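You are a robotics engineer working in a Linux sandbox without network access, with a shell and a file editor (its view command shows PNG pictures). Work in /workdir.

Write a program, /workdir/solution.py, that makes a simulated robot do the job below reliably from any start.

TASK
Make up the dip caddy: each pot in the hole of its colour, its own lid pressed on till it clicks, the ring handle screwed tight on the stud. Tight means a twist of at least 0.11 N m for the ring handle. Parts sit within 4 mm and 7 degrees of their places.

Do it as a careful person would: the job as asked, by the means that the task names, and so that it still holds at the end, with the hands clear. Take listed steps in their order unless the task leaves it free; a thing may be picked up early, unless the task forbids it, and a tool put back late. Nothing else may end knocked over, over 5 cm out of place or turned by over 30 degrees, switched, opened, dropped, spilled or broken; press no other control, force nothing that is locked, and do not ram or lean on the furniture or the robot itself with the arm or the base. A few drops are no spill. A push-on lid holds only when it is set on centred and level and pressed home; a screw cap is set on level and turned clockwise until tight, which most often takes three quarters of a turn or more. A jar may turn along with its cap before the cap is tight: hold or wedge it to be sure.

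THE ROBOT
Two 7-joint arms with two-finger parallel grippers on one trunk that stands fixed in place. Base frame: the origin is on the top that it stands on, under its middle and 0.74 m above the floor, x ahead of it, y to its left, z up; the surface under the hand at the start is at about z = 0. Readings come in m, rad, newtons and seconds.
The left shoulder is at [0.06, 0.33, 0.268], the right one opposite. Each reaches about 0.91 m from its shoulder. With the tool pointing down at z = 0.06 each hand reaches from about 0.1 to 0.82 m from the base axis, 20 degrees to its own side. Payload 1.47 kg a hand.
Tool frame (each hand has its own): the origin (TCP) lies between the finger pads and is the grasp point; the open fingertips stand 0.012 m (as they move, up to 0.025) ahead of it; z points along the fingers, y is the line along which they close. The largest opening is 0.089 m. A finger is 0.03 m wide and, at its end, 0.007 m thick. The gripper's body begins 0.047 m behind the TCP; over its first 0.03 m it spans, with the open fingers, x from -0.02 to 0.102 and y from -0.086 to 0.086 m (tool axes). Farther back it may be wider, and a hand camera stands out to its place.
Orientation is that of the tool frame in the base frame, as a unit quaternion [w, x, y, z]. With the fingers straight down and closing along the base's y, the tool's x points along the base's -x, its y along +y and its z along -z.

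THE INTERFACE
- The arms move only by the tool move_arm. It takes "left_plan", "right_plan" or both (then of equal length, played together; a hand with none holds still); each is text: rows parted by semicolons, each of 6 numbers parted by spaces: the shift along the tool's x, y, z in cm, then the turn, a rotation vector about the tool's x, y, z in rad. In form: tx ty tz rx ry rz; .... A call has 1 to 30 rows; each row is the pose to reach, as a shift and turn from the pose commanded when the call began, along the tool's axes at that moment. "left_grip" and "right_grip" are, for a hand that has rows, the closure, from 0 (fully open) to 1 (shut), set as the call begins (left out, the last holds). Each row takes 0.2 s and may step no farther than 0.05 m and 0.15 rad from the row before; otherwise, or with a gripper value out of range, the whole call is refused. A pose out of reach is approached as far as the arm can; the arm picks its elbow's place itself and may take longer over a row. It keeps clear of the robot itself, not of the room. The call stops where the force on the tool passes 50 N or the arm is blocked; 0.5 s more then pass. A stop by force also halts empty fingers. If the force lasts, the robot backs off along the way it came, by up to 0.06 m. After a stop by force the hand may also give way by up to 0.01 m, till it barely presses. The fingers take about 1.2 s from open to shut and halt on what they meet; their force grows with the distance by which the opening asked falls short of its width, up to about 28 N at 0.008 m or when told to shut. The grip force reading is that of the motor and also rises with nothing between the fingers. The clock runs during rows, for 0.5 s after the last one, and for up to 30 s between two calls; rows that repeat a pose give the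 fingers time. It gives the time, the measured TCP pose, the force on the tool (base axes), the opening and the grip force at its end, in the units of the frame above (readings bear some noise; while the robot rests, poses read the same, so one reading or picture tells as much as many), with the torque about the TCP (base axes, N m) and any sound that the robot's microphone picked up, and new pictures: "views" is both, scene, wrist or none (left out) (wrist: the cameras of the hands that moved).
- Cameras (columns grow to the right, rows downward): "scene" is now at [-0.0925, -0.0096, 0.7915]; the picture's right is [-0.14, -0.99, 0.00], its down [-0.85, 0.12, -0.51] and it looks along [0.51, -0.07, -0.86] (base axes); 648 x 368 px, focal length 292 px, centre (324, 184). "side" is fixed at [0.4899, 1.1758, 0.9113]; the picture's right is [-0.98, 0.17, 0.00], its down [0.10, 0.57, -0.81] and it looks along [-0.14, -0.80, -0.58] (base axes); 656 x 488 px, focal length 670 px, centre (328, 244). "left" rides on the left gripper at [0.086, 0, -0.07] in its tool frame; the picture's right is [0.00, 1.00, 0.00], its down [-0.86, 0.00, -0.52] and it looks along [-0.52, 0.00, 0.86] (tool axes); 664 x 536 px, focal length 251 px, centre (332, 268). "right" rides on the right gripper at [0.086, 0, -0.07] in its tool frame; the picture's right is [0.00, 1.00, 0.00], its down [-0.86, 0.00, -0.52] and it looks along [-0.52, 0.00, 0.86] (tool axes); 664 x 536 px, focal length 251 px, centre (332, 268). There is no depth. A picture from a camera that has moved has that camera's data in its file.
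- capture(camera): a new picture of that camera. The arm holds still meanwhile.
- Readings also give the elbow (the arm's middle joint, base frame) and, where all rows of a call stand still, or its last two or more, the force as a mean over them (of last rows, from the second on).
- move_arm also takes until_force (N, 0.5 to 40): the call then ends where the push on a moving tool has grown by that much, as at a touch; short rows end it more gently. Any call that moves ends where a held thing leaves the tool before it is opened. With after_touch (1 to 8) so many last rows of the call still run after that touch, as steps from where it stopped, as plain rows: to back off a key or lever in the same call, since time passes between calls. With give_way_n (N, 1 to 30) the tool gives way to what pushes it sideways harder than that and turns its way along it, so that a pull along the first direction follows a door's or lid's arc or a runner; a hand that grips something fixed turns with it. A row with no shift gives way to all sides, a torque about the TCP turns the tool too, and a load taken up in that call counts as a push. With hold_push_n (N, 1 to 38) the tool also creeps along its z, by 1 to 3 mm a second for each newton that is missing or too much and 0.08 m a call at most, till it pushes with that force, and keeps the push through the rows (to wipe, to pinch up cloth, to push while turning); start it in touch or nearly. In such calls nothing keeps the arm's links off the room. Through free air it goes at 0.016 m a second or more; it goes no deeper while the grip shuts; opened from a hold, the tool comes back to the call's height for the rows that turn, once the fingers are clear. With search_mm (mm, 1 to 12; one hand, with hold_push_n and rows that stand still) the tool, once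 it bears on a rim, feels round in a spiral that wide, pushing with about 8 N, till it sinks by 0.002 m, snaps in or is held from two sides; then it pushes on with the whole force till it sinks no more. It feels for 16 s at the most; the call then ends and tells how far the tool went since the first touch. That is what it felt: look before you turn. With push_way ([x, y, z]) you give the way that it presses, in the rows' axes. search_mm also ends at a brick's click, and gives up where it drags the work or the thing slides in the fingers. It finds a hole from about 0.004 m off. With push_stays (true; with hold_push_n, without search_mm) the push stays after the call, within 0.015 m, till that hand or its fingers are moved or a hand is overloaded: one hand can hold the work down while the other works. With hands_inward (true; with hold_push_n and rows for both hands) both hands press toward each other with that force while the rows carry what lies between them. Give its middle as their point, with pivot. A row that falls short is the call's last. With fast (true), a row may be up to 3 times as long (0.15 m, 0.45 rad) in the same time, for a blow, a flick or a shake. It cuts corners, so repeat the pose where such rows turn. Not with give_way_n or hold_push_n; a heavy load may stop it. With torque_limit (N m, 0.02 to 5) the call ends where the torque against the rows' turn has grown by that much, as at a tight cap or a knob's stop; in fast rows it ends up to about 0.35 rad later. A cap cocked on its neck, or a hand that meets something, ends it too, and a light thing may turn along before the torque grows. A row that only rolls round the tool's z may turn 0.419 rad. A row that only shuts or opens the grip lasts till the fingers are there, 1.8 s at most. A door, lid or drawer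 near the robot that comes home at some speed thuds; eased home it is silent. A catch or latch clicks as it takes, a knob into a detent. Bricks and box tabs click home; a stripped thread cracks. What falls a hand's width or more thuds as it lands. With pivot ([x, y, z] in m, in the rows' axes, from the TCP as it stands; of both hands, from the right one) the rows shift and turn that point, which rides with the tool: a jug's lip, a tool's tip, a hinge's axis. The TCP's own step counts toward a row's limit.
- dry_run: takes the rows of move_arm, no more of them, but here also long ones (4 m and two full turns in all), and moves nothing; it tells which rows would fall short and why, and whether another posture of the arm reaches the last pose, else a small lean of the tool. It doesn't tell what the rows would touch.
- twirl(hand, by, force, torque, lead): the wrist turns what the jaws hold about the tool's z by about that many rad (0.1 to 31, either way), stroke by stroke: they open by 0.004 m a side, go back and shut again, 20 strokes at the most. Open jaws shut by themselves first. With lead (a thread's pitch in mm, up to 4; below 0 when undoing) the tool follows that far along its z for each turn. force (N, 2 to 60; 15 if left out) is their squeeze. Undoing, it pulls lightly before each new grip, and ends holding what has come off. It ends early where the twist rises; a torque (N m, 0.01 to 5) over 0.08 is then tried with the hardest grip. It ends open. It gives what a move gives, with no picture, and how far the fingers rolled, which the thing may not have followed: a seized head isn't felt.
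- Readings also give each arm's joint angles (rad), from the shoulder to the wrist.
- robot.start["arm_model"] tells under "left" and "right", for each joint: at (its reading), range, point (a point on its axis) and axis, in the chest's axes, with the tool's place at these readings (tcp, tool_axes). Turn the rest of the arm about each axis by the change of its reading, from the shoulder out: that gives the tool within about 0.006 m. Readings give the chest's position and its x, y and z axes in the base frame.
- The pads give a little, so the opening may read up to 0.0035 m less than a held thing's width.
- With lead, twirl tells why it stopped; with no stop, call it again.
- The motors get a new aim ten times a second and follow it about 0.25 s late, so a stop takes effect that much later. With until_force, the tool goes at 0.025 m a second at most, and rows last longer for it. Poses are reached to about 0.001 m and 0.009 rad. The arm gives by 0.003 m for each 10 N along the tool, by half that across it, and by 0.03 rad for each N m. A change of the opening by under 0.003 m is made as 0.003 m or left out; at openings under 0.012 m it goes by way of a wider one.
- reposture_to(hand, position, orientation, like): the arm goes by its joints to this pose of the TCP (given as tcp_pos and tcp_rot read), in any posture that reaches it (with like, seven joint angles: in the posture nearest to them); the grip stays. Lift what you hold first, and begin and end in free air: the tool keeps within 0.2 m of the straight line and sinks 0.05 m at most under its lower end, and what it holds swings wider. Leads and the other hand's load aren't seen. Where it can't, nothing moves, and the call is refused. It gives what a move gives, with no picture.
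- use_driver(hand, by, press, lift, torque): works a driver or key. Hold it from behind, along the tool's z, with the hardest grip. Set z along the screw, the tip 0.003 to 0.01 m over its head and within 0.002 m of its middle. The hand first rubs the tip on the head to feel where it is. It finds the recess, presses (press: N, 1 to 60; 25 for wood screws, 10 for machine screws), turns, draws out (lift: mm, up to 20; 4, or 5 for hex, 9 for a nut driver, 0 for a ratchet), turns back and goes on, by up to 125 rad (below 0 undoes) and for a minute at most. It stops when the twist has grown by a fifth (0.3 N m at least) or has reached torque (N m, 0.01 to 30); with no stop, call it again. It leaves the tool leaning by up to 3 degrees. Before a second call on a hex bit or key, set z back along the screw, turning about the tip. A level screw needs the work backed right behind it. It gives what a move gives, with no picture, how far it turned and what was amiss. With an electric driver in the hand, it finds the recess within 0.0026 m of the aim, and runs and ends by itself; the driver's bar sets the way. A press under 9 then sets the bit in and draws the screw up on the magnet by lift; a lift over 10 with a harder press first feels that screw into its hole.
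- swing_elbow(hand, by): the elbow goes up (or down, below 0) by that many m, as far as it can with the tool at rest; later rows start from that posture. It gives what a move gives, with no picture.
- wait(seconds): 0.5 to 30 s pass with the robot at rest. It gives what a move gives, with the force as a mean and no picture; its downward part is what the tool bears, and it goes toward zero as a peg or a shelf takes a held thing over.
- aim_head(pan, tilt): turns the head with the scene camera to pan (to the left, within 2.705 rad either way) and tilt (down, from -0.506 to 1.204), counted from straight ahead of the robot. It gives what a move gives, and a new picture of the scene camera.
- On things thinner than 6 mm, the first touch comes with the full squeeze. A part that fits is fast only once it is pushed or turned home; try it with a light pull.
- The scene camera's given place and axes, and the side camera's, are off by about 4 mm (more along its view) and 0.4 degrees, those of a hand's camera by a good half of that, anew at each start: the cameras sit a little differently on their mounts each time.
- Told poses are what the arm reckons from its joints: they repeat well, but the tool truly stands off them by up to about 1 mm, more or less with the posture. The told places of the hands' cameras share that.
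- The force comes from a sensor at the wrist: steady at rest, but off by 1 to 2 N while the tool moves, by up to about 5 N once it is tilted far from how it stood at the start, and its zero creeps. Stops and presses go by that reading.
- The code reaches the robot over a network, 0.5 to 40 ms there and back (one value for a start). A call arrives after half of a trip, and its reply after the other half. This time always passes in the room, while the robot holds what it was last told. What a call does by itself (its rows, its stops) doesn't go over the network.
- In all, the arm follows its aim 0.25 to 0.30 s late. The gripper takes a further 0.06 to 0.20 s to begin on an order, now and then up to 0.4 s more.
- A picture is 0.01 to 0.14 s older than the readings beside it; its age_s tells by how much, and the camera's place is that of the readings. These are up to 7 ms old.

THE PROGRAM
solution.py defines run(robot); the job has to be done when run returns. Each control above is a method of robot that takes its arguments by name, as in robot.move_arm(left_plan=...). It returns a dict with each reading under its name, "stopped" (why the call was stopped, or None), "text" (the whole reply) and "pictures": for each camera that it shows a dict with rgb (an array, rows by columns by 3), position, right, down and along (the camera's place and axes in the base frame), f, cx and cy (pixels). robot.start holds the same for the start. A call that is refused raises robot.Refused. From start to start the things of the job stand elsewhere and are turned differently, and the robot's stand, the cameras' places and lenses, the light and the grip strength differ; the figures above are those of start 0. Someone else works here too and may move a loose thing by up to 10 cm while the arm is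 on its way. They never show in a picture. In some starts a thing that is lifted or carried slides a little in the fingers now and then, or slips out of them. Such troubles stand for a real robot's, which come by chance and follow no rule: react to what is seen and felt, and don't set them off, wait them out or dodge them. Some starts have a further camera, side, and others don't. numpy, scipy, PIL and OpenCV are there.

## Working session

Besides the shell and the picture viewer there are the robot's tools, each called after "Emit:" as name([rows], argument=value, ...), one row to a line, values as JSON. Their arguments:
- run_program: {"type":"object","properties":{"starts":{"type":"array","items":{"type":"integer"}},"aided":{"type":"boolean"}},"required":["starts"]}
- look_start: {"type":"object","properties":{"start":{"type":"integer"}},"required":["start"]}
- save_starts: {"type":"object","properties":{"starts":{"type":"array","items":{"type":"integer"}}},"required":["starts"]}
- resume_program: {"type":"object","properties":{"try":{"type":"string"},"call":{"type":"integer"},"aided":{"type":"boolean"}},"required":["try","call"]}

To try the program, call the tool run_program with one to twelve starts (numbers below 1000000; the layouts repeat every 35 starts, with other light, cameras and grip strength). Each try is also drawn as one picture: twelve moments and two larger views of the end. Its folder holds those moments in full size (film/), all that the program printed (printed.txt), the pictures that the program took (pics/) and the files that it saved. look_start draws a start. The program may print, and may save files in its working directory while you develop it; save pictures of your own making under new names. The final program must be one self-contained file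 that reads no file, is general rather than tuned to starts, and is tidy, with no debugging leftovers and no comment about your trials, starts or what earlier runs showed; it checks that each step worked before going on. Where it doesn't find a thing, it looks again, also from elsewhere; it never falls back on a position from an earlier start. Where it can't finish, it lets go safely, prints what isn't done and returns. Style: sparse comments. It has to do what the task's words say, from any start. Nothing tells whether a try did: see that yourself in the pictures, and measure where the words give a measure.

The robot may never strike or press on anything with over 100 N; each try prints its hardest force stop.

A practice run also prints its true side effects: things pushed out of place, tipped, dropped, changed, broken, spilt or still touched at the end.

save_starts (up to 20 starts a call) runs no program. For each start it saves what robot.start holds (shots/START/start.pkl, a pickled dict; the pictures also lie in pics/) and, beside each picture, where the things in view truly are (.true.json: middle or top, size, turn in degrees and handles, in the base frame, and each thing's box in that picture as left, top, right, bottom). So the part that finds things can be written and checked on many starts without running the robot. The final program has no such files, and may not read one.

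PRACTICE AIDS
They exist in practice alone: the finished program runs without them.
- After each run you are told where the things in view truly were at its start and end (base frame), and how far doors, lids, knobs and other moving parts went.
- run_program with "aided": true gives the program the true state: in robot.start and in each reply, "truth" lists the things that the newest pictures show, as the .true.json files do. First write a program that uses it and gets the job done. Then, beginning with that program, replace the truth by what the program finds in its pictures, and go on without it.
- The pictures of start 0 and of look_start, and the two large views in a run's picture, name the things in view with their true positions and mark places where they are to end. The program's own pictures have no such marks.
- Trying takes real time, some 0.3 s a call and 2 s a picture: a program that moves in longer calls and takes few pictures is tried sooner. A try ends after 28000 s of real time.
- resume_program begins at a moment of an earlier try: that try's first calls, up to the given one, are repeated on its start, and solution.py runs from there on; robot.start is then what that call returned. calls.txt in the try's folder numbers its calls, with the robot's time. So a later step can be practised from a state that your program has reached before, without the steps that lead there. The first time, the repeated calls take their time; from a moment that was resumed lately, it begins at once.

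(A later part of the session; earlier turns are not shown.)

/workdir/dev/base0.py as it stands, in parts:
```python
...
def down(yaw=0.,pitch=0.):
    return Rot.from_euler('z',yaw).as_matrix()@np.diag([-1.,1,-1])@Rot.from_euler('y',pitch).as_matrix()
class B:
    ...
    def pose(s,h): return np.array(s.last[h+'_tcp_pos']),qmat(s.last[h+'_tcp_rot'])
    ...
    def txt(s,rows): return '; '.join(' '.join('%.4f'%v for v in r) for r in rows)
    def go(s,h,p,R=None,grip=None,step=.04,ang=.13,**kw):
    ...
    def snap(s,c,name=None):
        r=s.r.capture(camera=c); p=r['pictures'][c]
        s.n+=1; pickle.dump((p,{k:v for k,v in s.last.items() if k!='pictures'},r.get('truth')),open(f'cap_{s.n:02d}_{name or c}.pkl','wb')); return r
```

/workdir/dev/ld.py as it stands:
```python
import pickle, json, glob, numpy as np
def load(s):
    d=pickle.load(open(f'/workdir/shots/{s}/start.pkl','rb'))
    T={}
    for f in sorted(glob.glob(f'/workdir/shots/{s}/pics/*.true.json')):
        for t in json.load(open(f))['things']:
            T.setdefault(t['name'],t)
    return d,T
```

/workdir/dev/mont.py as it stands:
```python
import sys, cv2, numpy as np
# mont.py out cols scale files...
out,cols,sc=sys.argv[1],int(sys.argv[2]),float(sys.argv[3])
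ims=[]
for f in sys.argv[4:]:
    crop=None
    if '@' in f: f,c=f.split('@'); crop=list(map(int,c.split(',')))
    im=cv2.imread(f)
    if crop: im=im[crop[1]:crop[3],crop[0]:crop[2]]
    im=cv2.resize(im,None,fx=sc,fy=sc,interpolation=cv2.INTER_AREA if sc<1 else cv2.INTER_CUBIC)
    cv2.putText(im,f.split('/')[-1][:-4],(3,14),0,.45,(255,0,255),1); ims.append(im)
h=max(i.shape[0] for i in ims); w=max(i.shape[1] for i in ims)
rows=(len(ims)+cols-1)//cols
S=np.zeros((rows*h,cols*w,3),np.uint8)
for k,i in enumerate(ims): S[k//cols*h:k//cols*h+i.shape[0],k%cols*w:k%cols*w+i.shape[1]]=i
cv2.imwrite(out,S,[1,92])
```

View /workdir/dev/m.jpg

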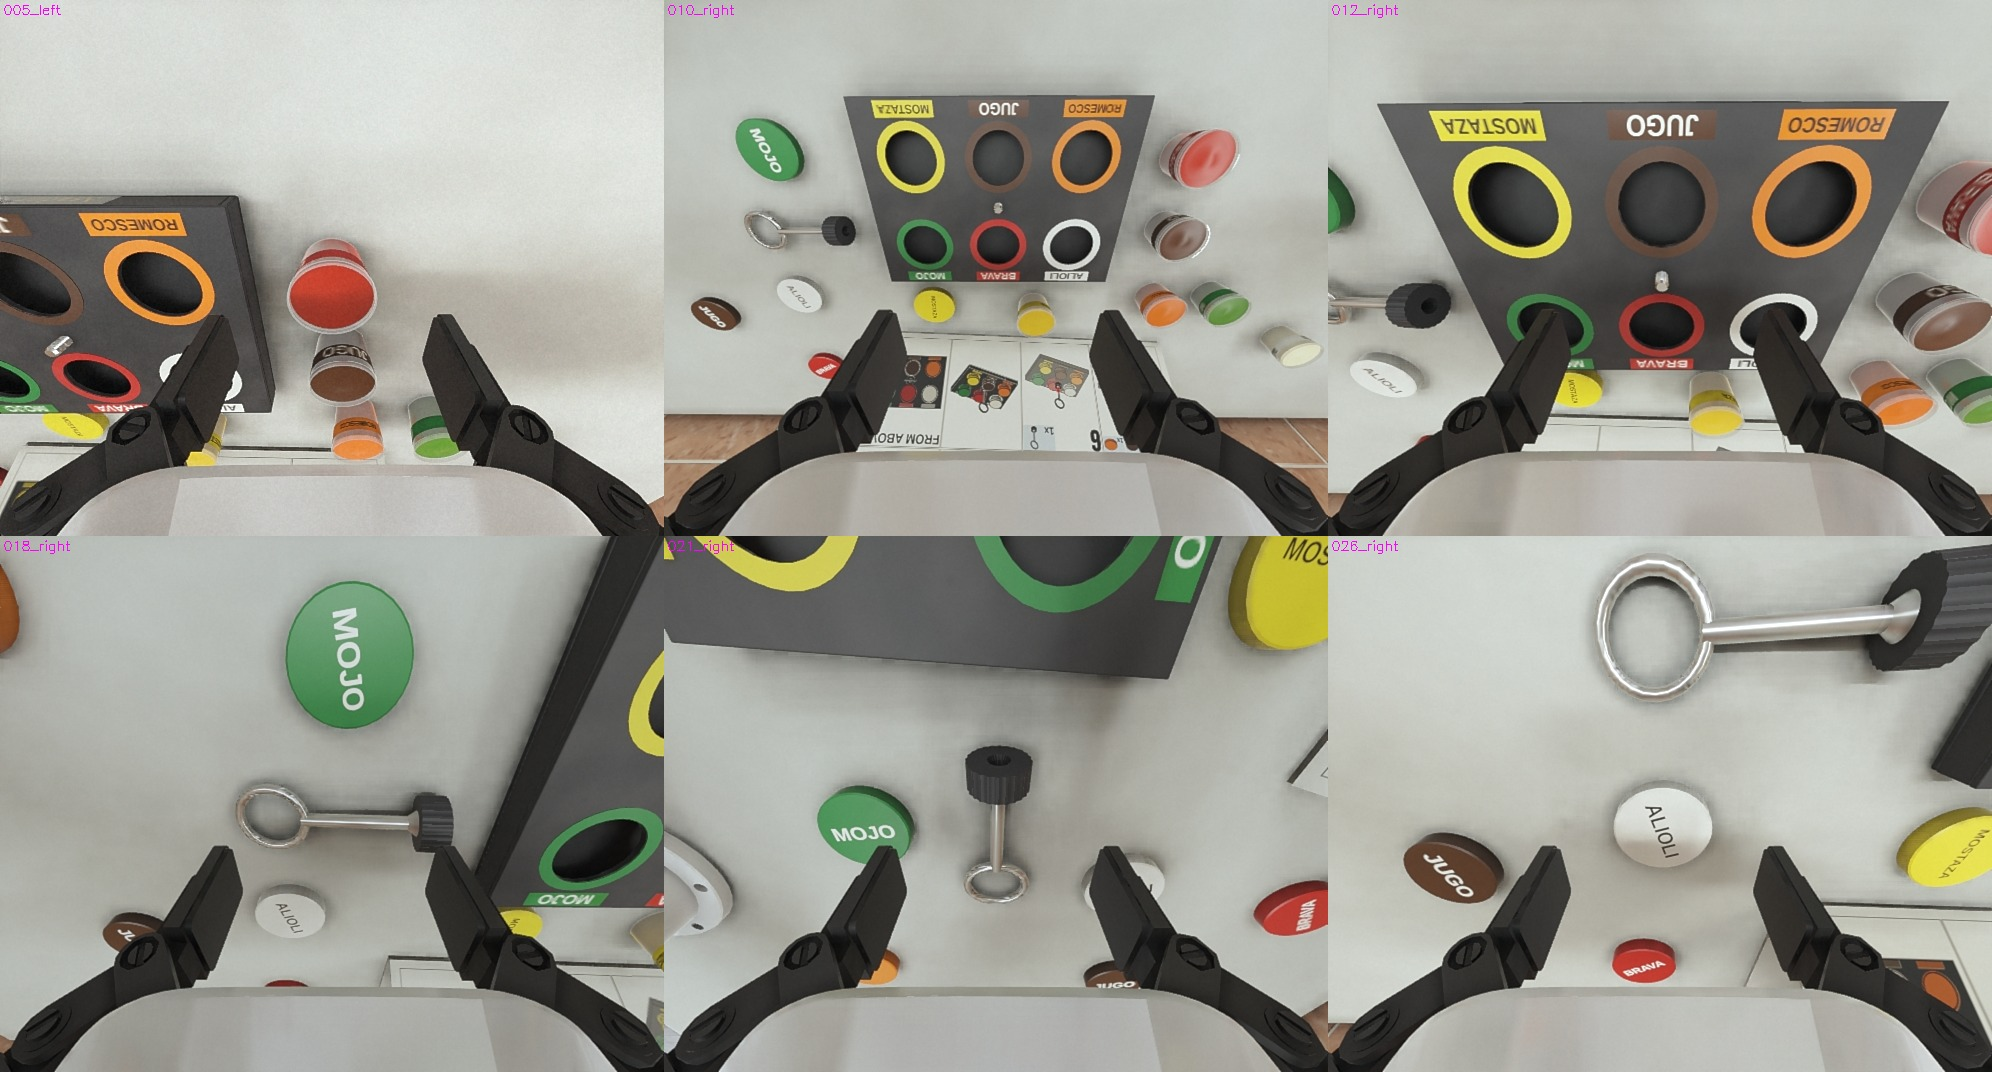

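View /workdir/dev/m2.jpg

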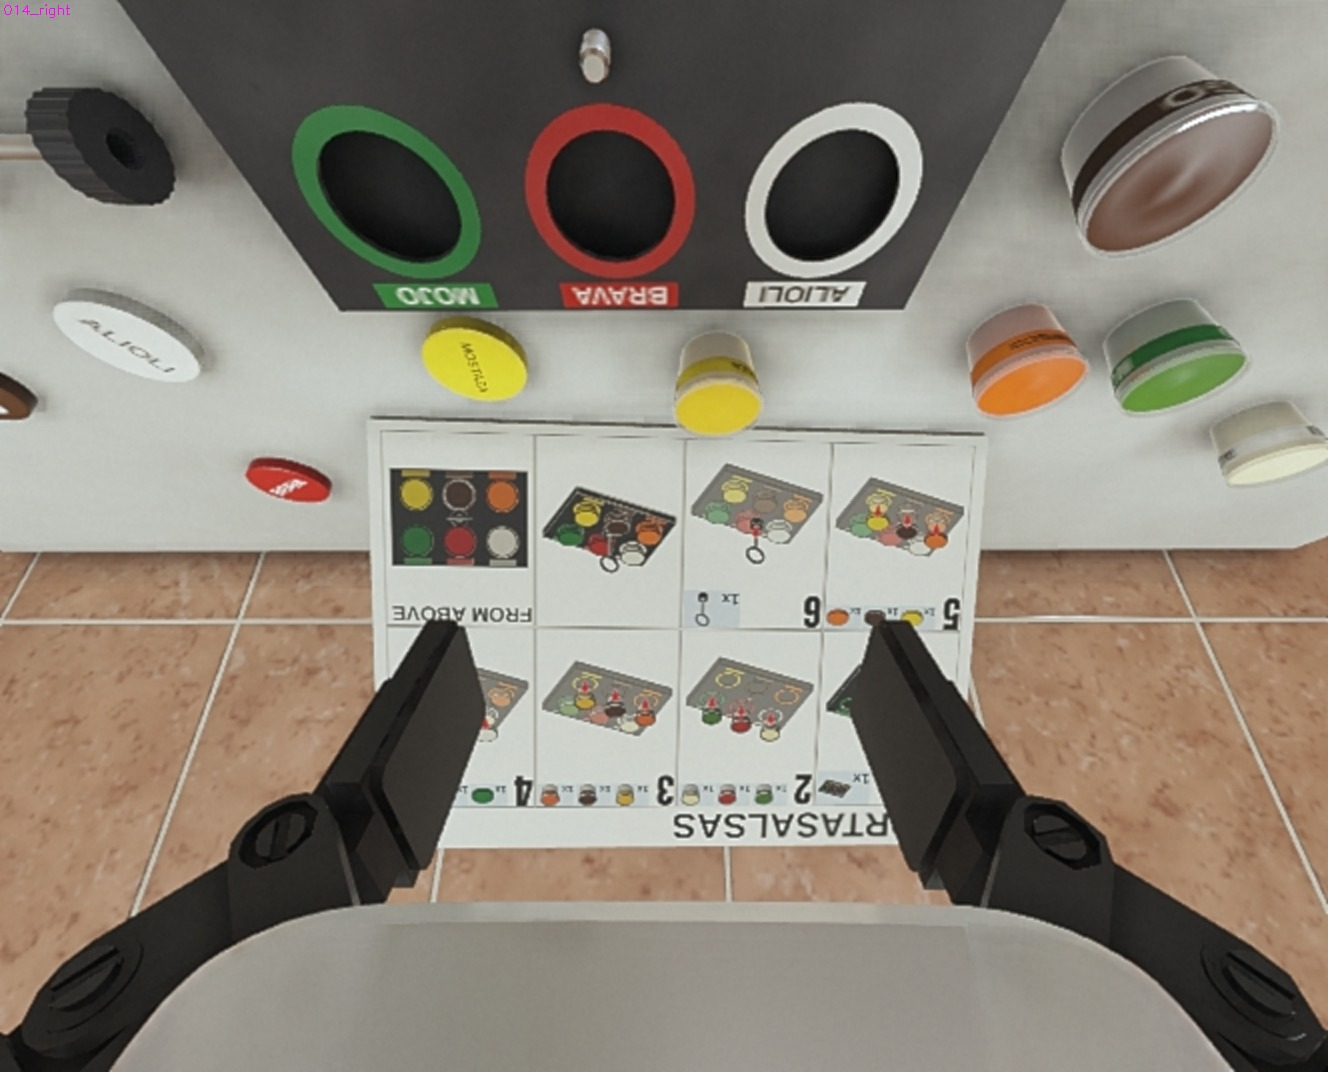

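```bash
cd /workdir; python3 - <<'E'
import sys; sys.path.insert(0,'dev')
from ld import *
L=np.array([.06,.33]);R=np.array([.06,-.33])
for s in range(35):
    d,T=load(s); o=[]
    for n,t in T.items():
        if n=='leaflet': continue
        c=np.array(t['centre'][:2]); a,b,m=np.linalg.norm(c-L),np.linalg.norm(c-R),np.linalg.norm(c-[-0.03,0])
        if 'caddy' in n: o.append('CADDY L%.2f R%.2f'%(a,b)); continue
        if min(a,b)<.215 or m<.15 or min(a,b)>.6: o.append('%s%s(%.2f,%.2f) L%.2f R%.2f M%.2f'%(n[:3],n[-3:],*c,a,b,m))
    print(s,' | '.join(o))
E
cat > dev/cam.py <<'E'
import numpy as np, cv2, json
def loadpic(f):
    p=json.load(open(f[:-4]+'.json')); p['rgb']=cv2.imread(f)[...,::-1].copy(); return p
def proj(p,X):
    d=np.asarray(X)-p['position']; z=d@np.array(p['along'])
    return np.stack([p['cx']+p['f']*(d@np.array(p['right']))/z,p['cy']+p['f']*(d@np.array(p['down']))/z],-1)
def back(p,uv,z):
    uv=np.asarray(uv,float); r=np.array(p['along'])+(uv[...,:1]-p['cx'])/p['f']*np.array(p['right'])+(uv[...,1:]-p['cy'])/p['f']*np.array(p['down'])
    return np.array(p['position'])+r*((z-p['position'][2])/r[...,2:])
E
```

```text
0 CADDY L0.44 R0.36 | grelid(0.24,-0.27) L0.63 R0.19 M0.38 | oralid(0.21,-0.44) L0.79 R0.19 M0.50
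1 CADDY L0.54 R0.36 | almpot(0.17,0.28) L0.12 R0.62 M0.35 | grapot(0.18,0.16) L0.21 R0.50 M0.26 | redlid(0.20,-0.33) L0.67 R0.14 M0.40 | brolid(0.15,-0.14) L0.48 R0.21 M0.23
2 CADDY L0.63 R0.26 | hotpot(0.14,-0.14) L0.47 R0.21 M0.22 | redlid(0.13,-0.23) L0.56 R0.12 M0.28 | rindle(0.11,-0.52) L0.85 R0.20 M0.54
3 CADDY L0.45 R0.28 | garpot(0.14,0.18) L0.17 R0.52 M0.25 | grapot(0.02,-0.09) L0.42 R0.24 M0.10 | whilid(0.02,-0.20) L0.53 R0.14 M0.20 | grelid(0.19,-0.34) L0.69 R0.13 M0.41 | oralid(0.03,-0.49) L0.82 R0.16 M0.49 | brolid(-0.07,-0.29) L0.63 R0.14 M0.29
4 CADDY L0.44 R0.36 | grapot(0.03,0.19) L0.14 R0.52 M0.20 | grelid(0.18,-0.23) L0.57 R0.16 M0.31 | yellid(0.03,-0.22) L0.55 R0.11 M0.23
5 CADDY L0.32 R0.43 | garpot(0.14,0.22) L0.14 R0.55 M0.28 | yellid(0.19,-0.27) L0.61 R0.14 M0.35
6 CADDY L0.52 R0.26 | almpot(0.10,0.03) L0.30 R0.36 M0.13 | grelid(0.23,-0.32) L0.67 R0.17 M0.41 | brolid(0.13,-0.44) L0.77 R0.13 M0.47
7 CADDY L0.34 R0.36 | hotpot(0.09,0.21) L0.12 R0.55 M0.25 | herpot(0.19,0.39) L0.14 R0.73 M0.45 | grelid(0.04,-0.20) L0.53 R0.13 M0.21 | oralid(0.18,-0.25) L0.59 R0.14 M0.32
8 CADDY L0.29 R0.53 | hotpot(0.07,0.14) L0.19 R0.47 M0.17 | whilid(0.10,-0.03) L0.36 R0.30 M0.14 | redlid(0.20,-0.18) L0.53 R0.20 M0.29
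9 CADDY L0.54 R0.34 | brolid(0.11,-0.23) L0.56 R0.11 M0.27 | rindle(0.13,-0.46) L0.79 R0.15 M0.49
10 CADDY L0.39 R0.38 | herpot(0.20,0.31) L0.14 R0.66 M0.39 | grelid(0.07,-0.19) L0.52 R0.14 M0.21 | brolid(0.19,-0.20) L0.54 R0.19 M0.29 | rindle(0.27,-0.31) L0.67 R0.21 M0.43
11 CADDY L0.44 R0.36 | hotpot(0.11,0.18) L0.15 R0.52 M0.23 | herpot(0.23,0.25) L0.19 R0.61 M0.36 | grapot(0.20,0.34) L0.14 R0.68 M0.41 | oralid(0.19,-0.40) L0.74 R0.15 M0.45 | yellid(0.13,-0.19) L0.53 R0.15 M0.25
12 CADDY L0.44 R0.36 | grapot(0.14,0.18) L0.17 R0.52 M0.25 | grelid(0.18,-0.37) L0.71 R0.12 M0.42 | oralid(0.09,-0.06) L0.39 R0.27 M0.13 | brolid(0.17,-0.49) L0.83 R0.20 M0.53
13 CADDY L0.41 R0.42 | garpot(0.27,0.32) L0.21 R0.68 M0.44 | hotpot(0.03,0.23) L0.11 R0.56 M0.23 | grapot(0.16,0.16) L0.19 R0.50 M0.25 | grelid(0.19,-0.30) L0.64 R0.13 M0.37 | oralid(0.09,-0.20) L0.53 R0.13 M0.23 | yellid(0.27,-0.33) L0.69 R0.21 M0.45
14 CADDY L0.36 R0.44 | herpot(0.21,0.25) L0.17 R0.60 M0.35 | redlid(0.27,-0.35) L0.71 R0.21 M0.46 | rindle(0.18,-0.21) L0.56 R0.17 M0.30
15 CADDY L0.47 R0.30 | garpot(0.18,0.29) L0.13 R0.64 M0.36 | grelid(0.14,-0.25) L0.58 R0.12 M0.30 | yellid(0.27,-0.35) L0.71 R0.21 M0.46
16 CADDY L0.45 R0.30 | garpot(0.06,0.09) L0.24 R0.42 M0.13 | herpot(0.19,0.26) L0.14 R0.61 M0.34 | muspot(0.01,0.22) L0.12 R0.56 M0.23 | grelid(0.23,-0.28) L0.64 R0.18 M0.39 | brolid(-0.01,-0.24) L0.57 R0.12 M0.24
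17 CADDY L0.27 R0.66 | hotpot(0.11,0.46) L0.14 R0.79 M0.48 | yellid(0.10,-0.05) L0.38 R0.29 M0.13
18 CADDY L0.29 R0.53 | garpot(0.17,0.39) L0.13 R0.73 M0.44 | grapot(0.27,0.37) L0.21 R0.73 M0.47 | yellid(0.20,-0.23) L0.58 R0.18 M0.33
19 CADDY L0.51 R0.20 | almpot(0.10,0.07) L0.27 R0.40 M0.15 | grelid(0.22,-0.37) L0.72 R0.16 M0.44
20 CADDY L0.44 R0.36 | garpot(0.24,0.28) L0.19 R0.64 M0.39 | grapot(0.11,0.19) L0.15 R0.52 M0.23 | whilid(0.16,-0.36) L0.70 R0.11 M0.41 | yellid(0.21,-0.47) L0.82 R0.21 M0.53
21 CADDY L0.31 R0.55 | garpot(0.12,0.17) L0.18 R0.50 M0.22 | grapot(0.11,0.47) L0.15 R0.80 M0.49 | muspot(0.20,0.47) L0.20 R0.81 M0.52 | yellid(0.18,-0.18) L0.53 R0.19 M0.28
22 CADDY L0.26 R0.47 | hotpot(0.19,0.29) L0.13 R0.63 M0.36 | herpot(0.24,0.40) L0.19 R0.75 M0.48 | muspot(0.08,0.47) L0.14 R0.80 M0.48 | yellid(0.14,-0.22) L0.55 R0.14 M0.28
23 CADDY L0.54 R0.32 | herpot(0.26,0.26) L0.21 R0.62 M0.39 | grapot(0.09,-0.06) L0.39 R0.27 M0.13 | redlid(0.09,-0.44) L0.77 R0.11 M0.46
24 CADDY L0.62 R0.24 | grelid(0.08,-0.52) L0.85 R0.19 M0.53
25 CADDY L0.46 R0.39 | herpot(0.10,0.20) L0.14 R0.53 M0.24 | almpot(0.19,0.28) L0.14 R0.62 M0.35 | grelid(0.14,-0.25) L0.59 R0.12 M0.30 | yellid(0.20,-0.39) L0.73 R0.15 M0.45
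26 CADDY L0.41 R0.35 | grapot(0.19,0.26) L0.14 R0.60 M0.34 | yellid(0.19,-0.25) L0.60 R0.15 M0.33 | rindle(0.18,-0.41) L0.75 R0.14 M0.46
27 CADDY L0.27 R0.53 | herpot(0.11,0.49) L0.17 R0.83 M0.51 | brolid(0.20,-0.20) L0.54 R0.19 M0.30 | yellid(0.26,-0.33) L0.69 R0.20 M0.44
28 CADDY L0.29 R0.53 | herpot(0.24,0.36) L0.18 R0.71 M0.45 | almpot(0.10,0.43) L0.11 R0.76 M0.45 | whilid(0.17,-0.26) L0.60 R0.13 M0.33 | grelid(0.13,0.14) L0.20 R0.48 M0.21
29 CADDY L0.40 R0.35 | garpot(0.04,0.17) L0.16 R0.50 M0.19 | hotpot(0.12,0.19) L0.15 R0.53 M0.24 | grapot(0.22,0.22) L0.20 R0.57 M0.33 | whilid(0.21,-0.45) L0.79 R0.19 M0.51 | grelid(0.20,-0.34) L0.69 R0.14 M0.41 | yellid(0.01,-0.20) L0.53 R0.14 M0.20
30 CADDY L0.54 R0.26 | hotpot(0.10,0.06) L0.27 R0.40 M0.15 | almpot(0.18,0.23) L0.16 R0.57 M0.31 | grapot(0.09,-0.03) L0.36 R0.31 M0.13 | whilid(0.09,-0.54) L0.87 R0.21 M0.55 | oralid(0.09,-0.42) L0.76 R0.10 M0.44 | brolid(0.08,-0.23) L0.56 R0.11 M0.25
31 CADDY L0.35 R0.39 | muspot(0.08,0.21) L0.12 R0.54 M0.24 | grelid(0.11,-0.14) L0.47 R0.20 M0.20 | oralid(0.03,-0.11) L0.45 R0.22 M0.13
32 CADDY L0.61 R0.27 | garpot(0.10,-0.05) L0.38 R0.28 M0.14 | muspot(0.11,-0.19) L0.52 R0.15 M0.24
33 CADDY L0.62 R0.24
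34 CADDY L0.36 R0.43 | garpot(0.27,0.36) L0.21 R0.72 M0.47 | grapot(0.20,0.27) L0.15 R0.62 M0.35 | grelid(0.17,-0.18) L0.52 R0.19 M0.26 | yellid(0.06,-0.23) L0.56 R0.10 M0.25
```

```bash
cd /workdir; cat dev/base0.py > solution.py; cat >> solution.py <<'E'
def run(robot):
    b=B(robot)
    base=np.array([.06,-.33]); phi=np.radians(-40); u=np.array([np.cos(phi),np.sin(phi)])
    b.go('right',[*(base+.33*u),.25],down(phi))
    print(b.last['right_joint angles'],b.last["right joints allow a turn about the tool's z of"])
    p0,R0=b.pose('right')
    def row(p,R,yawtot=None):
        return np.r_[R0.T@(np.array(p)-p0)*100,Rot.from_matrix(R0.T@R).as_rotvec()]
    ax=np.array([-u[1],u[0],0])
    for tilt in (0,12,24):
      for dy in (-179,-135,-90,-45,0,45,90,135,179):
        out=[]
        for r in (.2,.17,.14,.12,.10):
            R=Rot.from_rotvec(ax*np.radians(tilt)).as_matrix()@down(phi+np.radians(dy))
            rows=[row([*(base+.33*u),.25],down(phi+np.radians(dy/2))),row([*(base+.3*u),.12],down(phi+np.radians(dy))),row([*(base+r*u),.06],R),row([*(base+r*u),.02],R)]
            t=robot.dry_run(right_plan=b.txt(rows))['text']
            out.append((r,t))
            if 'every' not in t and 'another posture' not in t: break
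        print('tilt',tilt,'dy',dy)
        for r,t in out: print('    ',r,t.replace('right hand would fall short: ','').replace('(1 is at the shoulder)',''))
E
```

```text
(no output)
```

Emit:
run_program(starts=[0])

```text
start 0: the program ran to its end; ended at 6 s after 111 calls; force stops 0; side effects: none; picture: runs/004_start0/film.png
truly, at the start (base frame, m): black dip caddy middle [0.29, -0.05, 0.019], turned -90.0 degrees; garlic dip pot middle [0.493, 0.364, 0.02], turned -133.0 degrees; hot dip pot middle [0.246, 0.131, 0.02], turned -5.0 degrees; herb dip pot middle [0.416, 0.229, 0.02], turned 37.0 degrees; almond dip pot middle [0.419, 0.155, 0.02], turned -90.0 degrees; gravy dip pot middle [0.322, 0.138, 0.02], turned -97.0 degrees; mustard dip pot middle [0.436, -0.002, 0.02], turned -149.0 degrees; white dip lid middle [0.417, -0.314, 0.005], turned 17.0 degrees; red dip lid middle [0.564, -0.33, 0.005], turned 120.0 degrees; green dip lid middle [0.241, -0.273, 0.005], turned 9.0 degrees; orange dip lid middle [0.21, -0.441, 0.005], turned 49.0 degrees; brown dip lid middle [0.452, -0.45, 0.005], turned 14.0 degrees; yellow dip lid middle [0.434, -0.137, 0.005], turned -4.0 degrees; ring handle middle [0.323, -0.28, 0.01], turned 3.0 degrees; leaflet middle [0.591, -0.021, 0.133], turned -93.0 degrees
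truly, at the end (base frame, m): black dip caddy middle [0.29, -0.05, 0.019], turned -90.0 degrees; garlic dip pot middle [0.493, 0.364, 0.02], turned -133.0 degrees; hot dip pot middle [0.246, 0.131, 0.02], turned -5.0 degrees; herb dip pot middle [0.416, 0.229, 0.02], turned 37.0 degrees; almond dip pot middle [0.419, 0.155, 0.02], turned -90.0 degrees; gravy dip pot middle [0.322, 0.138, 0.02], turned -97.0 degrees; mustard dip pot middle [0.436, -0.002, 0.02], turned -149.0 degrees; white dip lid middle [0.417, -0.314, 0.005], turned 17.0 degrees; red dip lid middle [0.564, -0.33, 0.005], turned 120.0 degrees; green dip lid middle [0.241, -0.273, 0.005], turned 9.0 degrees; orange dip lid middle [0.21, -0.441, 0.005], turned 49.0 degrees; brown dip lid middle [0.452, -0.45, 0.005], turned 14.0 degrees; yellow dip lid middle [0.434, -0.137, 0.005], turned -4.0 degrees; ring handle middle [0.323, -0.28, 0.01], turned 3.0 degrees; leaflet middle [0.591, -0.021, 0.133], turned -93.0 degrees
, 4 (row 3: the arm would meet the robot's body; short by 0.021 m and 0.052 rad; no clear posture reaches the last pose from here; it does with the tool turned by [-0.017, 0.244, 0.07] rad about the base axes)
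tilt 24 dy 45
     0.2 every row is in reach
     0.17 every row is in reach
     0.14 every row is in reach
     0.12 row 3, 4 (row 3: the arm would meet the robot's body; short by 0.009 m and 0.017 rad; no clear posture reaches the last pose from here; it does with the tool turned by [0.332, 0.401, 0.0] rad about the base axes)
tilt 24 dy 90
     0.2 row 2, 3, 4 (row 2: joint 2, 7 at its end ; short by 0.077 m and 0.436 rad; another posture of the arm reaches the last pose)
     0.17 row 2, 3, 4 (row 2: joint 2, 7 at its end ; short by 0.077 m and 0.436 rad; another posture of the arm reaches the last pose)
     0.14 row 2, 3, 4 (row 2: joint 2, 7 at its end ; short by 0.077 m and 0.436 rad; another posture of the arm reaches the last pose)
     0.12 row 2, 3, 4 (row 2: joint 2, 7 at its end ; short by 0.077 m and 0.436 rad; no clear posture reaches the last pose from here)
tilt 24 dy 135
     0.2 row 2, 3, 4 (row 2: joint 2, 7 at its end ; short by 0.126 m and 1.117 rad; another posture of the arm reaches the last pose)
     0.17 row 2, 3, 4 (row 2: joint 2, 7 at its end ; short by 0.126 m and 1.117 rad; another posture of the arm reaches the last pose)
     0.14 row 2, 3, 4 (row 2: joint 2, 7 at its end ; short by 0.126 m and 1.117 rad; another posture of the arm reaches the last pose)
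     0.12 row 2, 3, 4 (row 2: joint 2, 7 at its end ; short by 0.126 m and 1.117 rad; another posture of the arm reaches the last pose)
     0.1 row 2, 3, 4 (row 2: joint 2, 7 at its end ; short by 0.126 m and 1.117 rad; no clear posture reaches the last pose from here)
tilt 24 dy 179
     0.2 row 1, 2, 3, 4 (row 1: joint 2, 7 at its end ; short by 0.001 m and 0.279 rad; another posture of the arm reaches the last pose)
     0.17 row 1, 2, 3, 4 (row 1: joint 2, 7 at its end ; short by 0.001 m and 0.279 rad; another posture of the arm reaches the last pose)
     0.14 row 1, 2, 3, 4 (row 1: joint 2, 7 at its end ; short by 0.001 m and 0.279 rad; another posture of the arm reaches the last pose)
     0.12 row 1, 2, 3, 4 (row 1: joint 2, 7 at its end ; short by 0.001 m and 0.279 rad; another posture of the arm reaches the last pose)
     0.1 row 1, 2, 3, 4 (row 1: joint 2, 7 at its end ; short by 0.001 m and 0.279 rad; another posture of the arm reaches the last pose)
```

```bash
cd /workdir; python3 - <<'E'
import re
for l in open('runs/004_start0/printed.txt'):
    l=l.rstrip()
    if l.startswith('    '):
        r=l.split()[0]
        if 'every' in l: s='ok'
        else:
            s=re.search(r'\(row (\d): ([^;]*)',l); s='r%s:%s'%(s[1],s[2].replace("the arm would meet the robot's body",'body').replace(' at its end','').replace('joint ','J').strip())+('/ALT' if 'another posture' in l else '/no')
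        print(' | %s %s'%(r,s),end='')
    else: print('\n'+l,end='')
E
```

```text
[0.688, -1.107, -0.941, 2.363, -0.81, 1.623, -2.358] [6.283, -1.222]
tilt 0 dy -179 | 0.2 ok | 0.17 r4:J2, 4/ALT | 0.14 r3:J2, 4/ALT | 0.12 r3:J4/no
tilt 0 dy -135 | 0.2 ok | 0.17 r4:J2, 4/ALT | 0.14 r3:J2, 4/ALT | 0.12 r3:J4/no
tilt 0 dy -90 | 0.2 ok | 0.17 r4:J2, 4/ALT | 0.14 r3:J2, 4/no
tilt 0 dy -45 | 0.2 ok | 0.17 r4:J2, 4/ALT | 0.14 r3:J2, 4/ALT | 0.12 r3:J4/no
tilt 0 dy 0 | 0.2 ok | 0.17 r3:body/no
tilt 0 dy 45 | 0.2 ok | 0.17 r4:J2, 4, 7/ALT | 0.14 r3:J2, 4, 7/ALT | 0.12 r3:J2, 4, 7/no
tilt 0 dy 90 | 0.2 r2:J2, 7/ALT | 0.17 r2:J2, 7/ALT | 0.14 r2:J2, 7/no
tilt 0 dy 135 | 0.2 r2:J2, 7/ALT | 0.17 r2:J2, 7/ALT | 0.14 r2:J2, 7/ALT | 0.12 r2:J2, 7/ALT | 0.1 r2:J2, 7/no
tilt 0 dy 179 | 0.2 r1:J2, 7/ALT | 0.17 r1:J2, 7/ALT | 0.14 r1:J2, 7/ALT | 0.12 r1:J2, 7/no
tilt 12 dy -179 | 0.2 ok | 0.17 ok | 0.14 ok | 0.12 r4:body/ALT | 0.1 r3:body/no
tilt 12 dy -135 | 0.2 ok | 0.17 ok | 0.14 ok | 0.12 r3:body/no
tilt 12 dy -90 | 0.2 ok | 0.17 ok | 0.14 r3:body/no
tilt 12 dy -45 | 0.2 ok | 0.17 ok | 0.14 ok | 0.12 r4:body/ALT | 0.1 r3:body/no
tilt 12 dy 0 | 0.2 ok | 0.17 ok | 0.14 r3:body/no
tilt 12 dy 45 | 0.2 ok | 0.17 ok | 0.14 ok | 0.12 r3:body/no
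tilt 12 dy 90 | 0.2 r2:J2, 7/ALT | 0.17 r2:J2, 7/ALT | 0.14 r2:J2, 7/no
tilt 12 dy 135 | 0.2 r2:J2, 7/ALT | 0.17 r2:J2, 7/ALT | 0.14 r2:J2, 7/ALT | 0.12 r2:J2, 7/ALT | 0.1 r2:J2, 7/no
tilt 12 dy 179 | 0.2 r1:J2, 7/ALT | 0.17 r1:J2, 7/ALT | 0.14 r1:J2, 7/ALT | 0.12 r1:J2, 7/ALT | 0.1 r1:J2, 7/no
tilt 24 dy -179 | 0.2 ok | 0.17 ok | 0.14 ok | 0.12 ok | 0.1 ok
tilt 24 dy -135 | 0.2 ok | 0.17 ok | 0.14 ok | 0.12 r3:body/no
tilt 24 dy -90 | 0.2 ok | 0.17 ok | 0.14 ok | 0.12 r3:body/no
tilt 24 dy -45 | 0.2 ok | 0.17 ok | 0.14 ok | 0.12 ok | 0.1 r3:body/no
tilt 24 dy 0 | 0.2 ok | 0.17 ok | 0.14 ok | 0.12 r3:body/no
tilt 24 dy 45 | 0.2 ok | 0.17 ok | 0.14 ok | 0.12 r3:body/no
tilt 24 dy 90 | 0.2 r2:J2, 7/ALT | 0.17 r2:J2, 7/ALT | 0.14 r2:J2, 7/ALT | 0.12 r2:J2, 7/no
tilt 24 dy 135 | 0.2 r2:J2, 7/ALT | 0.17 r2:J2, 7/ALT | 0.14 r2:J2, 7/ALT | 0.12 r2:J2, 7/ALT | 0.1 r2:J2, 7/no
tilt 24 dy 179 | 0.2 r1:J2, 7/ALT | 0.17 r1:J2, 7/ALT | 0.14 r1:J2, 7/ALT | 0.12 r1:J2, 7/ALT | 0.1 r1:J2, 7/ALT
```

```bash
cd /workdir; cat > dev/geo.py <<'E'
import sys; sys.path.insert(0,'/workdir/dev')
from cam import *
from scipy.optimize import least_squares
from scipy.spatial.transform import Rotation as Rot
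from scipy.ndimage import gaussian_filter1d
def sample(p,X):
    uv=proj(p,X).astype(np.float32)-0.5
    return cv2.remap(p['rgb'].astype(np.float32),uv[...,0],uv[...,1],cv2.INTER_LINEAR,borderValue=(np.nan,)*3)
def edges(p,P,N,reach):
    t=np.linspace(-reach,reach,41)
    S=sample(p,P[:,None]+t[None,:,None]*N[:,None])
    g=np.linalg.norm(gaussian_filter1d(S,1.5,axis=1,order=1),axis=2); g=np.nan_to_num(g)
    k=g[:,1:-1].argmax(1)+1; i=np.arange(len(P)); a,b,c=g[i,k-1],g[i,k],g[i,k+1]
    off=t[k]+(t[1]-t[0])*.5*(a-c)/np.minimum(a-2*b+c,-1e-6)
    uv=proj(p,P+off[:,None]*N); ok=(b>1.0)&(b>=a)&(b>=c)&(uv[:,1]<305)&np.isfinite(S).all((1,2))
    return uv,ok
P='/workdir/runs/003_start0/pics/'
pics=[loadpic(P+n+'_right.png') for n in('000','010','012','014','018','021')]
def adj(p,h):
    R=np.array([p['right'],p['down'],p['along']]).T; R=Rot.from_matrix(R).as_matrix()
    q=dict(p); q['position']=np.array(p['position'])+R@h[:3]; R=R@Rot.from_rotvec(h[3:6]).as_matrix()
    q['right'],q['down'],q['along']=R.T; q['f']=p['f']*(1+h[6]); return q
x=np.array([.29,-.05,0,.025,.08,.045,.031,.022,.128,.092, 0,0,0,0,0,0,0])
A=np.linspace(0,2*np.pi,48,endpoint=False); C=np.c_[np.cos(A),np.sin(A),0*A]
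for it,reach in enumerate([.006,.004,.003,.002,.002]):
    obs=[]
    Rz=Rot.from_euler('z',x[2]).as_matrix(); o=np.array([x[0],x[1],x[3]])
    for pi,p in enumerate(pics):
        q=adj(p,x[10:])
        for i in(-1,1):
            for j in(-1,0,1):
                c=o+Rz@[i*x[5],j*x[4],0]
                for k in(6,7):
                    uv,ok=edges(q,c+x[k]*C,C,reach); obs.append((pi,i,j,k,uv[ok]))
    def res(x):
        Rz=Rot.from_euler('z',x[2]).as_matrix(); o=np.array([x[0],x[1],x[3]]); r=[]
        qs=[adj(p,x[10:]) for p in pics]
        for pi,i,j,k,uv in obs:
            if len(uv)==0: continue
            c=o+Rz@[i*x[5],j*x[4],0]; X=back(qs[pi],uv,x[3])
            r.append((np.linalg.norm(X-c,axis=1)-x[k])/np.linalg.norm(X-qs[pi]['position'],axis=1)*250)
        return np.r_[np.concatenate(r),x[10:13]/.003,x[13:16]/.005,x[16]/.01]
    s=least_squares(res,x,loss='cauchy',f_scale=.5,x_scale=.001); x=s.x
    print(np.round(x*1000,2),np.median(abs(s.fun)))
np.save('/workdir/dev/h0.npy',x[10:])
def ortho(q,c,half,z,res=.0004):
    g=np.arange(-half,half,res); X=np.stack(np.broadcast_arrays(c[0]-g[:,None],c[1]-g[None,:],z),-1); return np.nan_to_num(sample(q,X)).astype(np.uint8)
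q=adj(pics[2],x[10:])
for nm,uv in dict(a=(50,104),b=(621,101)).items(): print(nm,back(q,np.array(uv)+.5,x[3]))
ims=[ortho(adj(pics[1],x[10:]),(.29,-.05),.14,x[3],.0005),ortho(adj(pics[4],x[10:]),(.323,-.28),.07,.01,.00025)]
cv2.imwrite('/workdir/dev/m.jpg',np.hstack([i[:560,:560] for i in ims])[...,::-1])
def tri(obs):
    A=np.zeros((3,3));b=np.zeros(3)
    for q,uv in obs:
        d=back(q,np.array(uv,float),0)-q['position']; d/=np.linalg.norm(d); M=np.eye(3)-np.outer(d,d); A+=M;b+=M@q['position']
    return np.linalg.solve(A,b)
E
python3 dev/geo.py; P=runs/003_start0/pics; python3 dev/mont.py dev/m2.jpg 3 4 $P/012_right.png@290,240,380,330 $P/014_right.png@255,0,345,90 $P/005_left.png@280,235,385,340
```

```text
[ 2.8990e+02 -5.0310e+01 -6.4000e-01  2.4350e+01  8.0070e+01  4.4070e+01
  3.0630e+01  2.3400e+01  2.5491e+02  6.1020e+01  2.5000e-01  7.3000e-01
 -1.9600e+00  5.1800e+00 -7.8800e+00 -7.8000e-01 -2.5500e+00] 0.1847596777770154
[ 2.900600e+02 -5.027000e+01 -7.500000e-01  2.437000e+01  8.006000e+01
  4.406000e+01  3.063000e+01  2.343000e+01 -4.274970e+03  1.055772e+04
  3.300000e-01  8.100000e-01 -1.780000e+00  5.010000e+00 -8.040000e+00
 -8.500000e-01 -3.250000e+00] 0.16722945801551406
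[ 2.9008000e+02 -5.0260000e+01 -7.9000000e-01  2.4330000e+01
  8.0060000e+01  4.4070000e+01  3.0620000e+01  2.3440000e+01
  2.0579993e+05 -6.6913590e+04  3.4000000e-01  7.9000000e-01
 -1.7600000e+00  4.9800000e+00 -8.0500000e+00 -8.6000000e-01
 -3.1100000e+00] 0.1682265256494694
[ 2.90040000e+02 -5.02900000e+01 -7.20000000e-01  2.43400000e+01
  8.00400000e+01  4.40600000e+01  3.06000000e+01  2.34500000e+01
  2.71268949e+06  2.46432017e+06  3.10000000e-01  7.50000000e-01
 -1.74000000e+00  4.93000000e+00 -7.95000000e+00 -9.80000000e-01
 -3.20000000e+00] 0.17710222335168269
[ 2.90050000e+02 -5.02900000e+01 -7.80000000e-01  2.43600000e+01
  8.00400000e+01  4.40600000e+01  3.06000000e+01  2.34500000e+01
  1.58774864e+07  6.68835671e+06  3.00000000e-01  7.60000000e-01
 -1.73000000e+00  4.92000000e+00 -7.96000000e+00 -9.80000000e-01
 -3.35000000e+00] 0.1776686961229584
a [ 0.19814901 -0.17707223  0.02436349]
b [0.19847648 0.07653268 0.02436349]
```

View /workdir/dev/m.jpg

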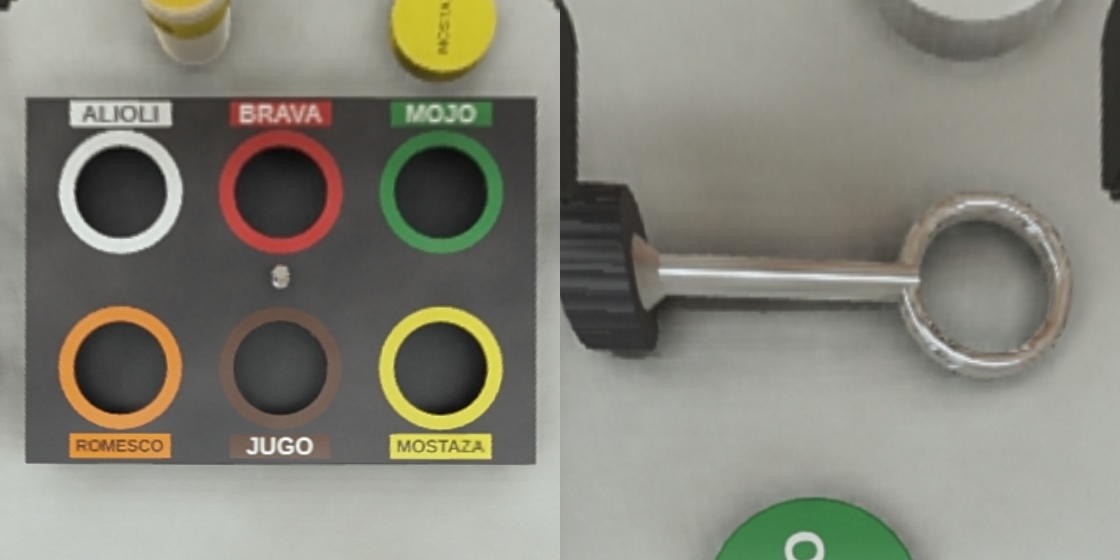

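View /workdir/dev/m2.jpg

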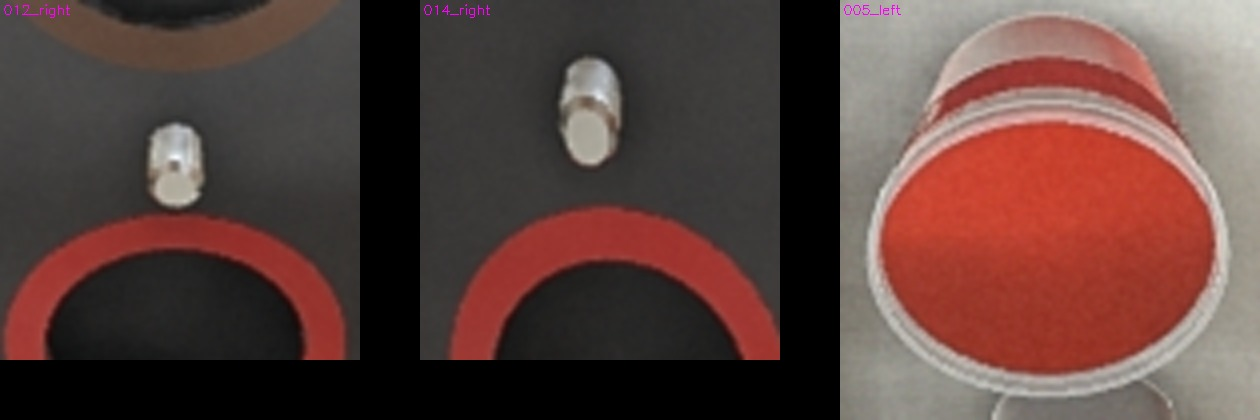

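```bash
cd /workdir; cat >> dev/base0.py <<'E'
    def say(s,h,tag=''):
        r=s.last; extra=[l for l in r['text'].split('\n') if not l.split(':')[0].startswith(('left_','right_','chest','head','clock','left joints','right joints','truth'))]
        print(tag,'t',r['clock'],'p',r[h+'_tcp_pos'],'F',r[h+'_force'],'M',r[h+'_moment'],'w',r[h+'_width'],'g',r[h+'_gripper_force'],'stop',r['stopped'],extra)
    def grip(s,h,w):
        s.last=s.r.move_arm(**{h+'_plan':'0 0 0 0 0 0',h+'_grip':float(np.clip(1-w/.089,0,1))}); return s.last
    def truth(s,name):
        r=s.r.capture(camera='side')
        for t in r['truth']:
            if name in t['name']: print('   TRUE',t['name'],t['centre'],t['yaw'],t['tilt'],t['foot_top_z'])
E
cat dev/base0.py > solution.py; cat >> solution.py <<'E'
def run(robot):
    b=B(robot); print(type(robot.start['truth']), robot.start['truth'][0] if isinstance(robot.start['truth'],list) else robot.start['truth'])
    b.go('left',[.32,.3,.05],down())
    for w in (.089,.075,.06,.05,.03,.01,0):
        b.grip('left',w); b.go('left',[.32,.3,.03],down())
        b.go('left',[.32,.3,0],down(),until_force=3,step=.001); b.say('left','touch %g'%w)
        b.go('left',[.32,.3,.04],down())
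    b.grip('left',.07)
    b.go('left',[.246,.131,.12],down(-np.pi/2))
    b.go('left',[.246,.131,.046],down(-np.pi/2)); b.snap('left','potopen')
    for w in (.052,.048,.045):
        b.grip('left',w); b.say('left','grip %g'%w)
    b.go('left',[.246,.131,.10],down(-np.pi/2)); b.say('left','lifted'); b.snap('left','potheld'); b.truth('hot')
    b.go('left',[.334,-.05,.10],down(-np.pi/2)); b.go('left',[.334,-.05,.075],down(-np.pi/2));b.snap('left','potover')
    b.go('left',[.334,-.05,.04],down(-np.pi/2),until_force=4,step=.002); b.say('left','seated'); b.truth('hot')
    b.grip('left',.065); b.say('left','open'); b.go('left',[.334,-.05,.12],down(-np.pi/2)); b.snap('left','potin'); b.truth('hot')
    b.go('left',[.3,.3,.25],down())
    b.go('right',[.564,-.33,.12],down(-.7),grip=.15)
    b.go('right',[.564,-.33,.0225],down(-.7)); b.snap('right','lidopen'); b.say('right')
    for w in (.059,.055,.051,.047):
        b.grip('right',w); b.say('right','grip %g'%w)
    b.go('right',[.564,-.33,.10],down(-.7)); b.snap('right','lidheld'); b.truth('red dip lid')
    b.go('right',[.4,-.3,.12],down(0))
    b.go('right',[.334,-.05,.12],down(np.pi/2)); b.go('right',[.334,-.05,.075],down(np.pi/2)); b.snap('right','lidover');b.truth('red dip lid')
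    b.go('right',[.334,-.05,.05],down(np.pi/2),until_force=3,step=.001); b.say('right','touch'); b.truth('red dip lid')
    for k in range(14):
        b.last=robot.move_arm(right_plan='0 0 0.1 0 0 0'); b.say('right','push')
        if 'click' in b.last['text'] : break
    b.truth('red dip lid')
    b.grip('right',.07); b.go('right',[.334,-.05,.12],down(np.pi/2)); b.snap('right','lidon'); b.truth('red dip lid'); b.truth('hot')
E
```

```text
(no output)
```

Emit:
run_program(starts=[0], aided=true)

```text
start 0: the program ran to its end; ended at 95 s after 86 calls; force stops 0; side effects: none; picture: runs/005_start0/film.png
truly, at the start (base frame, m): black dip caddy middle [0.29, -0.05, 0.019], turned -90.0 degrees; garlic dip pot middle [0.493, 0.364, 0.02], turned -133.0 degrees; hot dip pot middle [0.246, 0.131, 0.02], turned -5.0 degrees; herb dip pot middle [0.416, 0.229, 0.02], turned 37.0 degrees; almond dip pot middle [0.419, 0.155, 0.02], turned -90.0 degrees; gravy dip pot middle [0.322, 0.138, 0.02], turned -97.0 degrees; mustard dip pot middle [0.436, -0.002, 0.02], turned -149.0 degrees; white dip lid middle [0.417, -0.314, 0.005], turned 17.0 degrees; red dip lid middle [0.564, -0.33, 0.005], turned 120.0 degrees; green dip lid middle [0.241, -0.273, 0.005], turned 9.0 degrees; orange dip lid middle [0.21, -0.441, 0.005], turned 49.0 degrees; brown dip lid middle [0.452, -0.45, 0.005], turned 14.0 degrees; yellow dip lid middle [0.434, -0.137, 0.005], turned -4.0 degrees; ring handle middle [0.323, -0.28, 0.01], turned 3.0 degrees; leaflet middle [0.591, -0.021, 0.133], turned -93.0 degrees
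truly, at the end (base frame, m): black dip caddy middle [0.29, -0.05, 0.019], turned -90.0 degrees; garlic dip pot middle [0.493, 0.364, 0.02], turned -133.0 degrees; hot dip pot middle [0.334, -0.049, 0.026], turned -5.0 degrees; herb dip pot middle [0.416, 0.229, 0.02], turned 37.0 degrees; almond dip pot middle [0.419, 0.155, 0.02], turned -90.0 degrees; gravy dip pot middle [0.322, 0.138, 0.02], turned -97.0 degrees; mustard dip pot middle [0.436, -0.002, 0.02], turned -149.0 degrees; white dip lid middle [0.417, -0.314, 0.005], turned 17.0 degrees; red dip lid middle [0.334, -0.048, 0.046], turned -107.0 degrees; green dip lid middle [0.241, -0.273, 0.005], turned 9.0 degrees; orange dip lid middle [0.21, -0.441, 0.005], turned 49.0 degrees; brown dip lid middle [0.452, -0.45, 0.005], turned 14.0 degrees; yellow dip lid middle [0.434, -0.137, 0.005], turned -4.0 degrees; ring handle middle [0.323, -0.28, 0.01], turned 3.0 degrees; leaflet middle [0.591, -0.021, 0.133], turned -93.0 degrees
op None []
grip 0.047 t 71.2 p [0.5642, -0.3295, 0.0229] F [-0.3, -0.1, 0.1] M [0.0, -0.03, 0.0] w 0.055 g 27.3 stop None []
   TRUE red dip lid [0.564, -0.331, 0.082] 120.0 0 [0.077, 0.087]
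   TRUE red dip lid [0.333, -0.051, 0.058] -110.0 0 [0.053, 0.063]
touch t 81.8 p [0.3339, -0.05, 0.0632] F [-0.4, -0.4, 0.8] M [0.05, -0.04, 0.0] w 0.055 g 27.5 stop stopped in row 16 (right hand): the force on the tool changed by as much as was asked; the commanded pose now lies on the row's line, as far along as the tool got ["stopped in row 16 (right hand): the force on the tool changed by as much as was asked; the commanded pose now lies on the row's line, as far along as the tool got"]
   TRUE red dip lid [0.334, -0.05, 0.046] -110.0 0 [0.041, 0.051]
push t 82.6 p [0.3342, -0.0499, 0.0632] F [-0.3, -0.5, 2.5] M [0.05, -0.06, 0.0] w 0.055 g 27.5 stop None []
push t 83.4 p [0.3342, -0.0498, 0.0631] F [-0.8, -1.3, 4.9] M [0.03, -0.06, -0.01] w 0.055 g 27.2 stop None []
push t 84.1 p [0.3342, -0.0496, 0.063] F [0.1, -2.1, 7.1] M [-0.01, -0.07, -0.01] w 0.055 g 26.9 stop None []
push t 84.9 p [0.3342, -0.0497, 0.063] F [-0.9, -0.8, 8.7] M [0.03, -0.04, 0.0] w 0.055 g 26.8 stop None []
push t 85.7 p [0.3344, -0.0492, 0.063] F [-0.3, -3.1, 11.2] M [-0.04, -0.01, -0.01] w 0.055 g 27.5 stop None []
push t 86.4 p [0.3345, -0.0492, 0.063] F [-0.2, -2.0, 12.9] M [-0.03, -0.01, -0.01] w 0.055 g 27.4 stop None []
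push t 87.2 p [0.3346, -0.0491, 0.0629] F [-1.8, -2.7, 15.4] M [-0.03, 0.02, -0.01] w 0.055 g 27.3 stop None []
push t 87.9 p [0.3347, -0.0489, 0.0629] F [-1.1, -3.5, 17.4] M [-0.04, 0.0, 0.0] w 0.055 g 26.9 stop None []
push t 88.7 p [0.3347, -0.0487, 0.0629] F [-0.8, -3.0, 17.2] M [-0.03, 0.02, 0.0] w 0.055 g 27.1 stop None []
push t 89.4 p [0.3348, -0.0485, 0.0622] F [-0.5, -1.9, 18.8] M [-0.05, 0.04, -0.01] w 0.055 g 27.6 stop None []
push t 90.2 p [0.3349, -0.0485, 0.0614] F [-0.5, -1.8, 18.8] M [-0.01, 0.02, -0.01] w 0.055 g 27.7 stop None []
push t 90.9 p [0.3346, -0.0483, 0.0602] F [-0.3, -1.5, 18.2] M [-0.03, 0.02, -0.01] w 0.055 g 26.6 stop None []
push t 91.7 p [0.3347, -0.048, 0.059] F [-0.6, -1.8, 18.7] M [-0.02, 0.0, -0.01] w 0.055 g 26.4 stop None []
push t 92.4 p [0.3348, -0.048, 0.0581] F [-0.4, -2.0, 18.7] M [-0.01, 0.02, -0.02] w 0.055 g 26.3 stop None []
   TRUE red dip lid [0.334, -0.048, 0.045] -107.0 0 [0.04, 0.05]
   TRUE red dip lid [0.334, -0.048, 0.046] -107.0 0 [0.041, 0.051]
   TRUE hot dip pot [0.334, -0.049, 0.026] -5.0 0 [0.006, 0.046]
```

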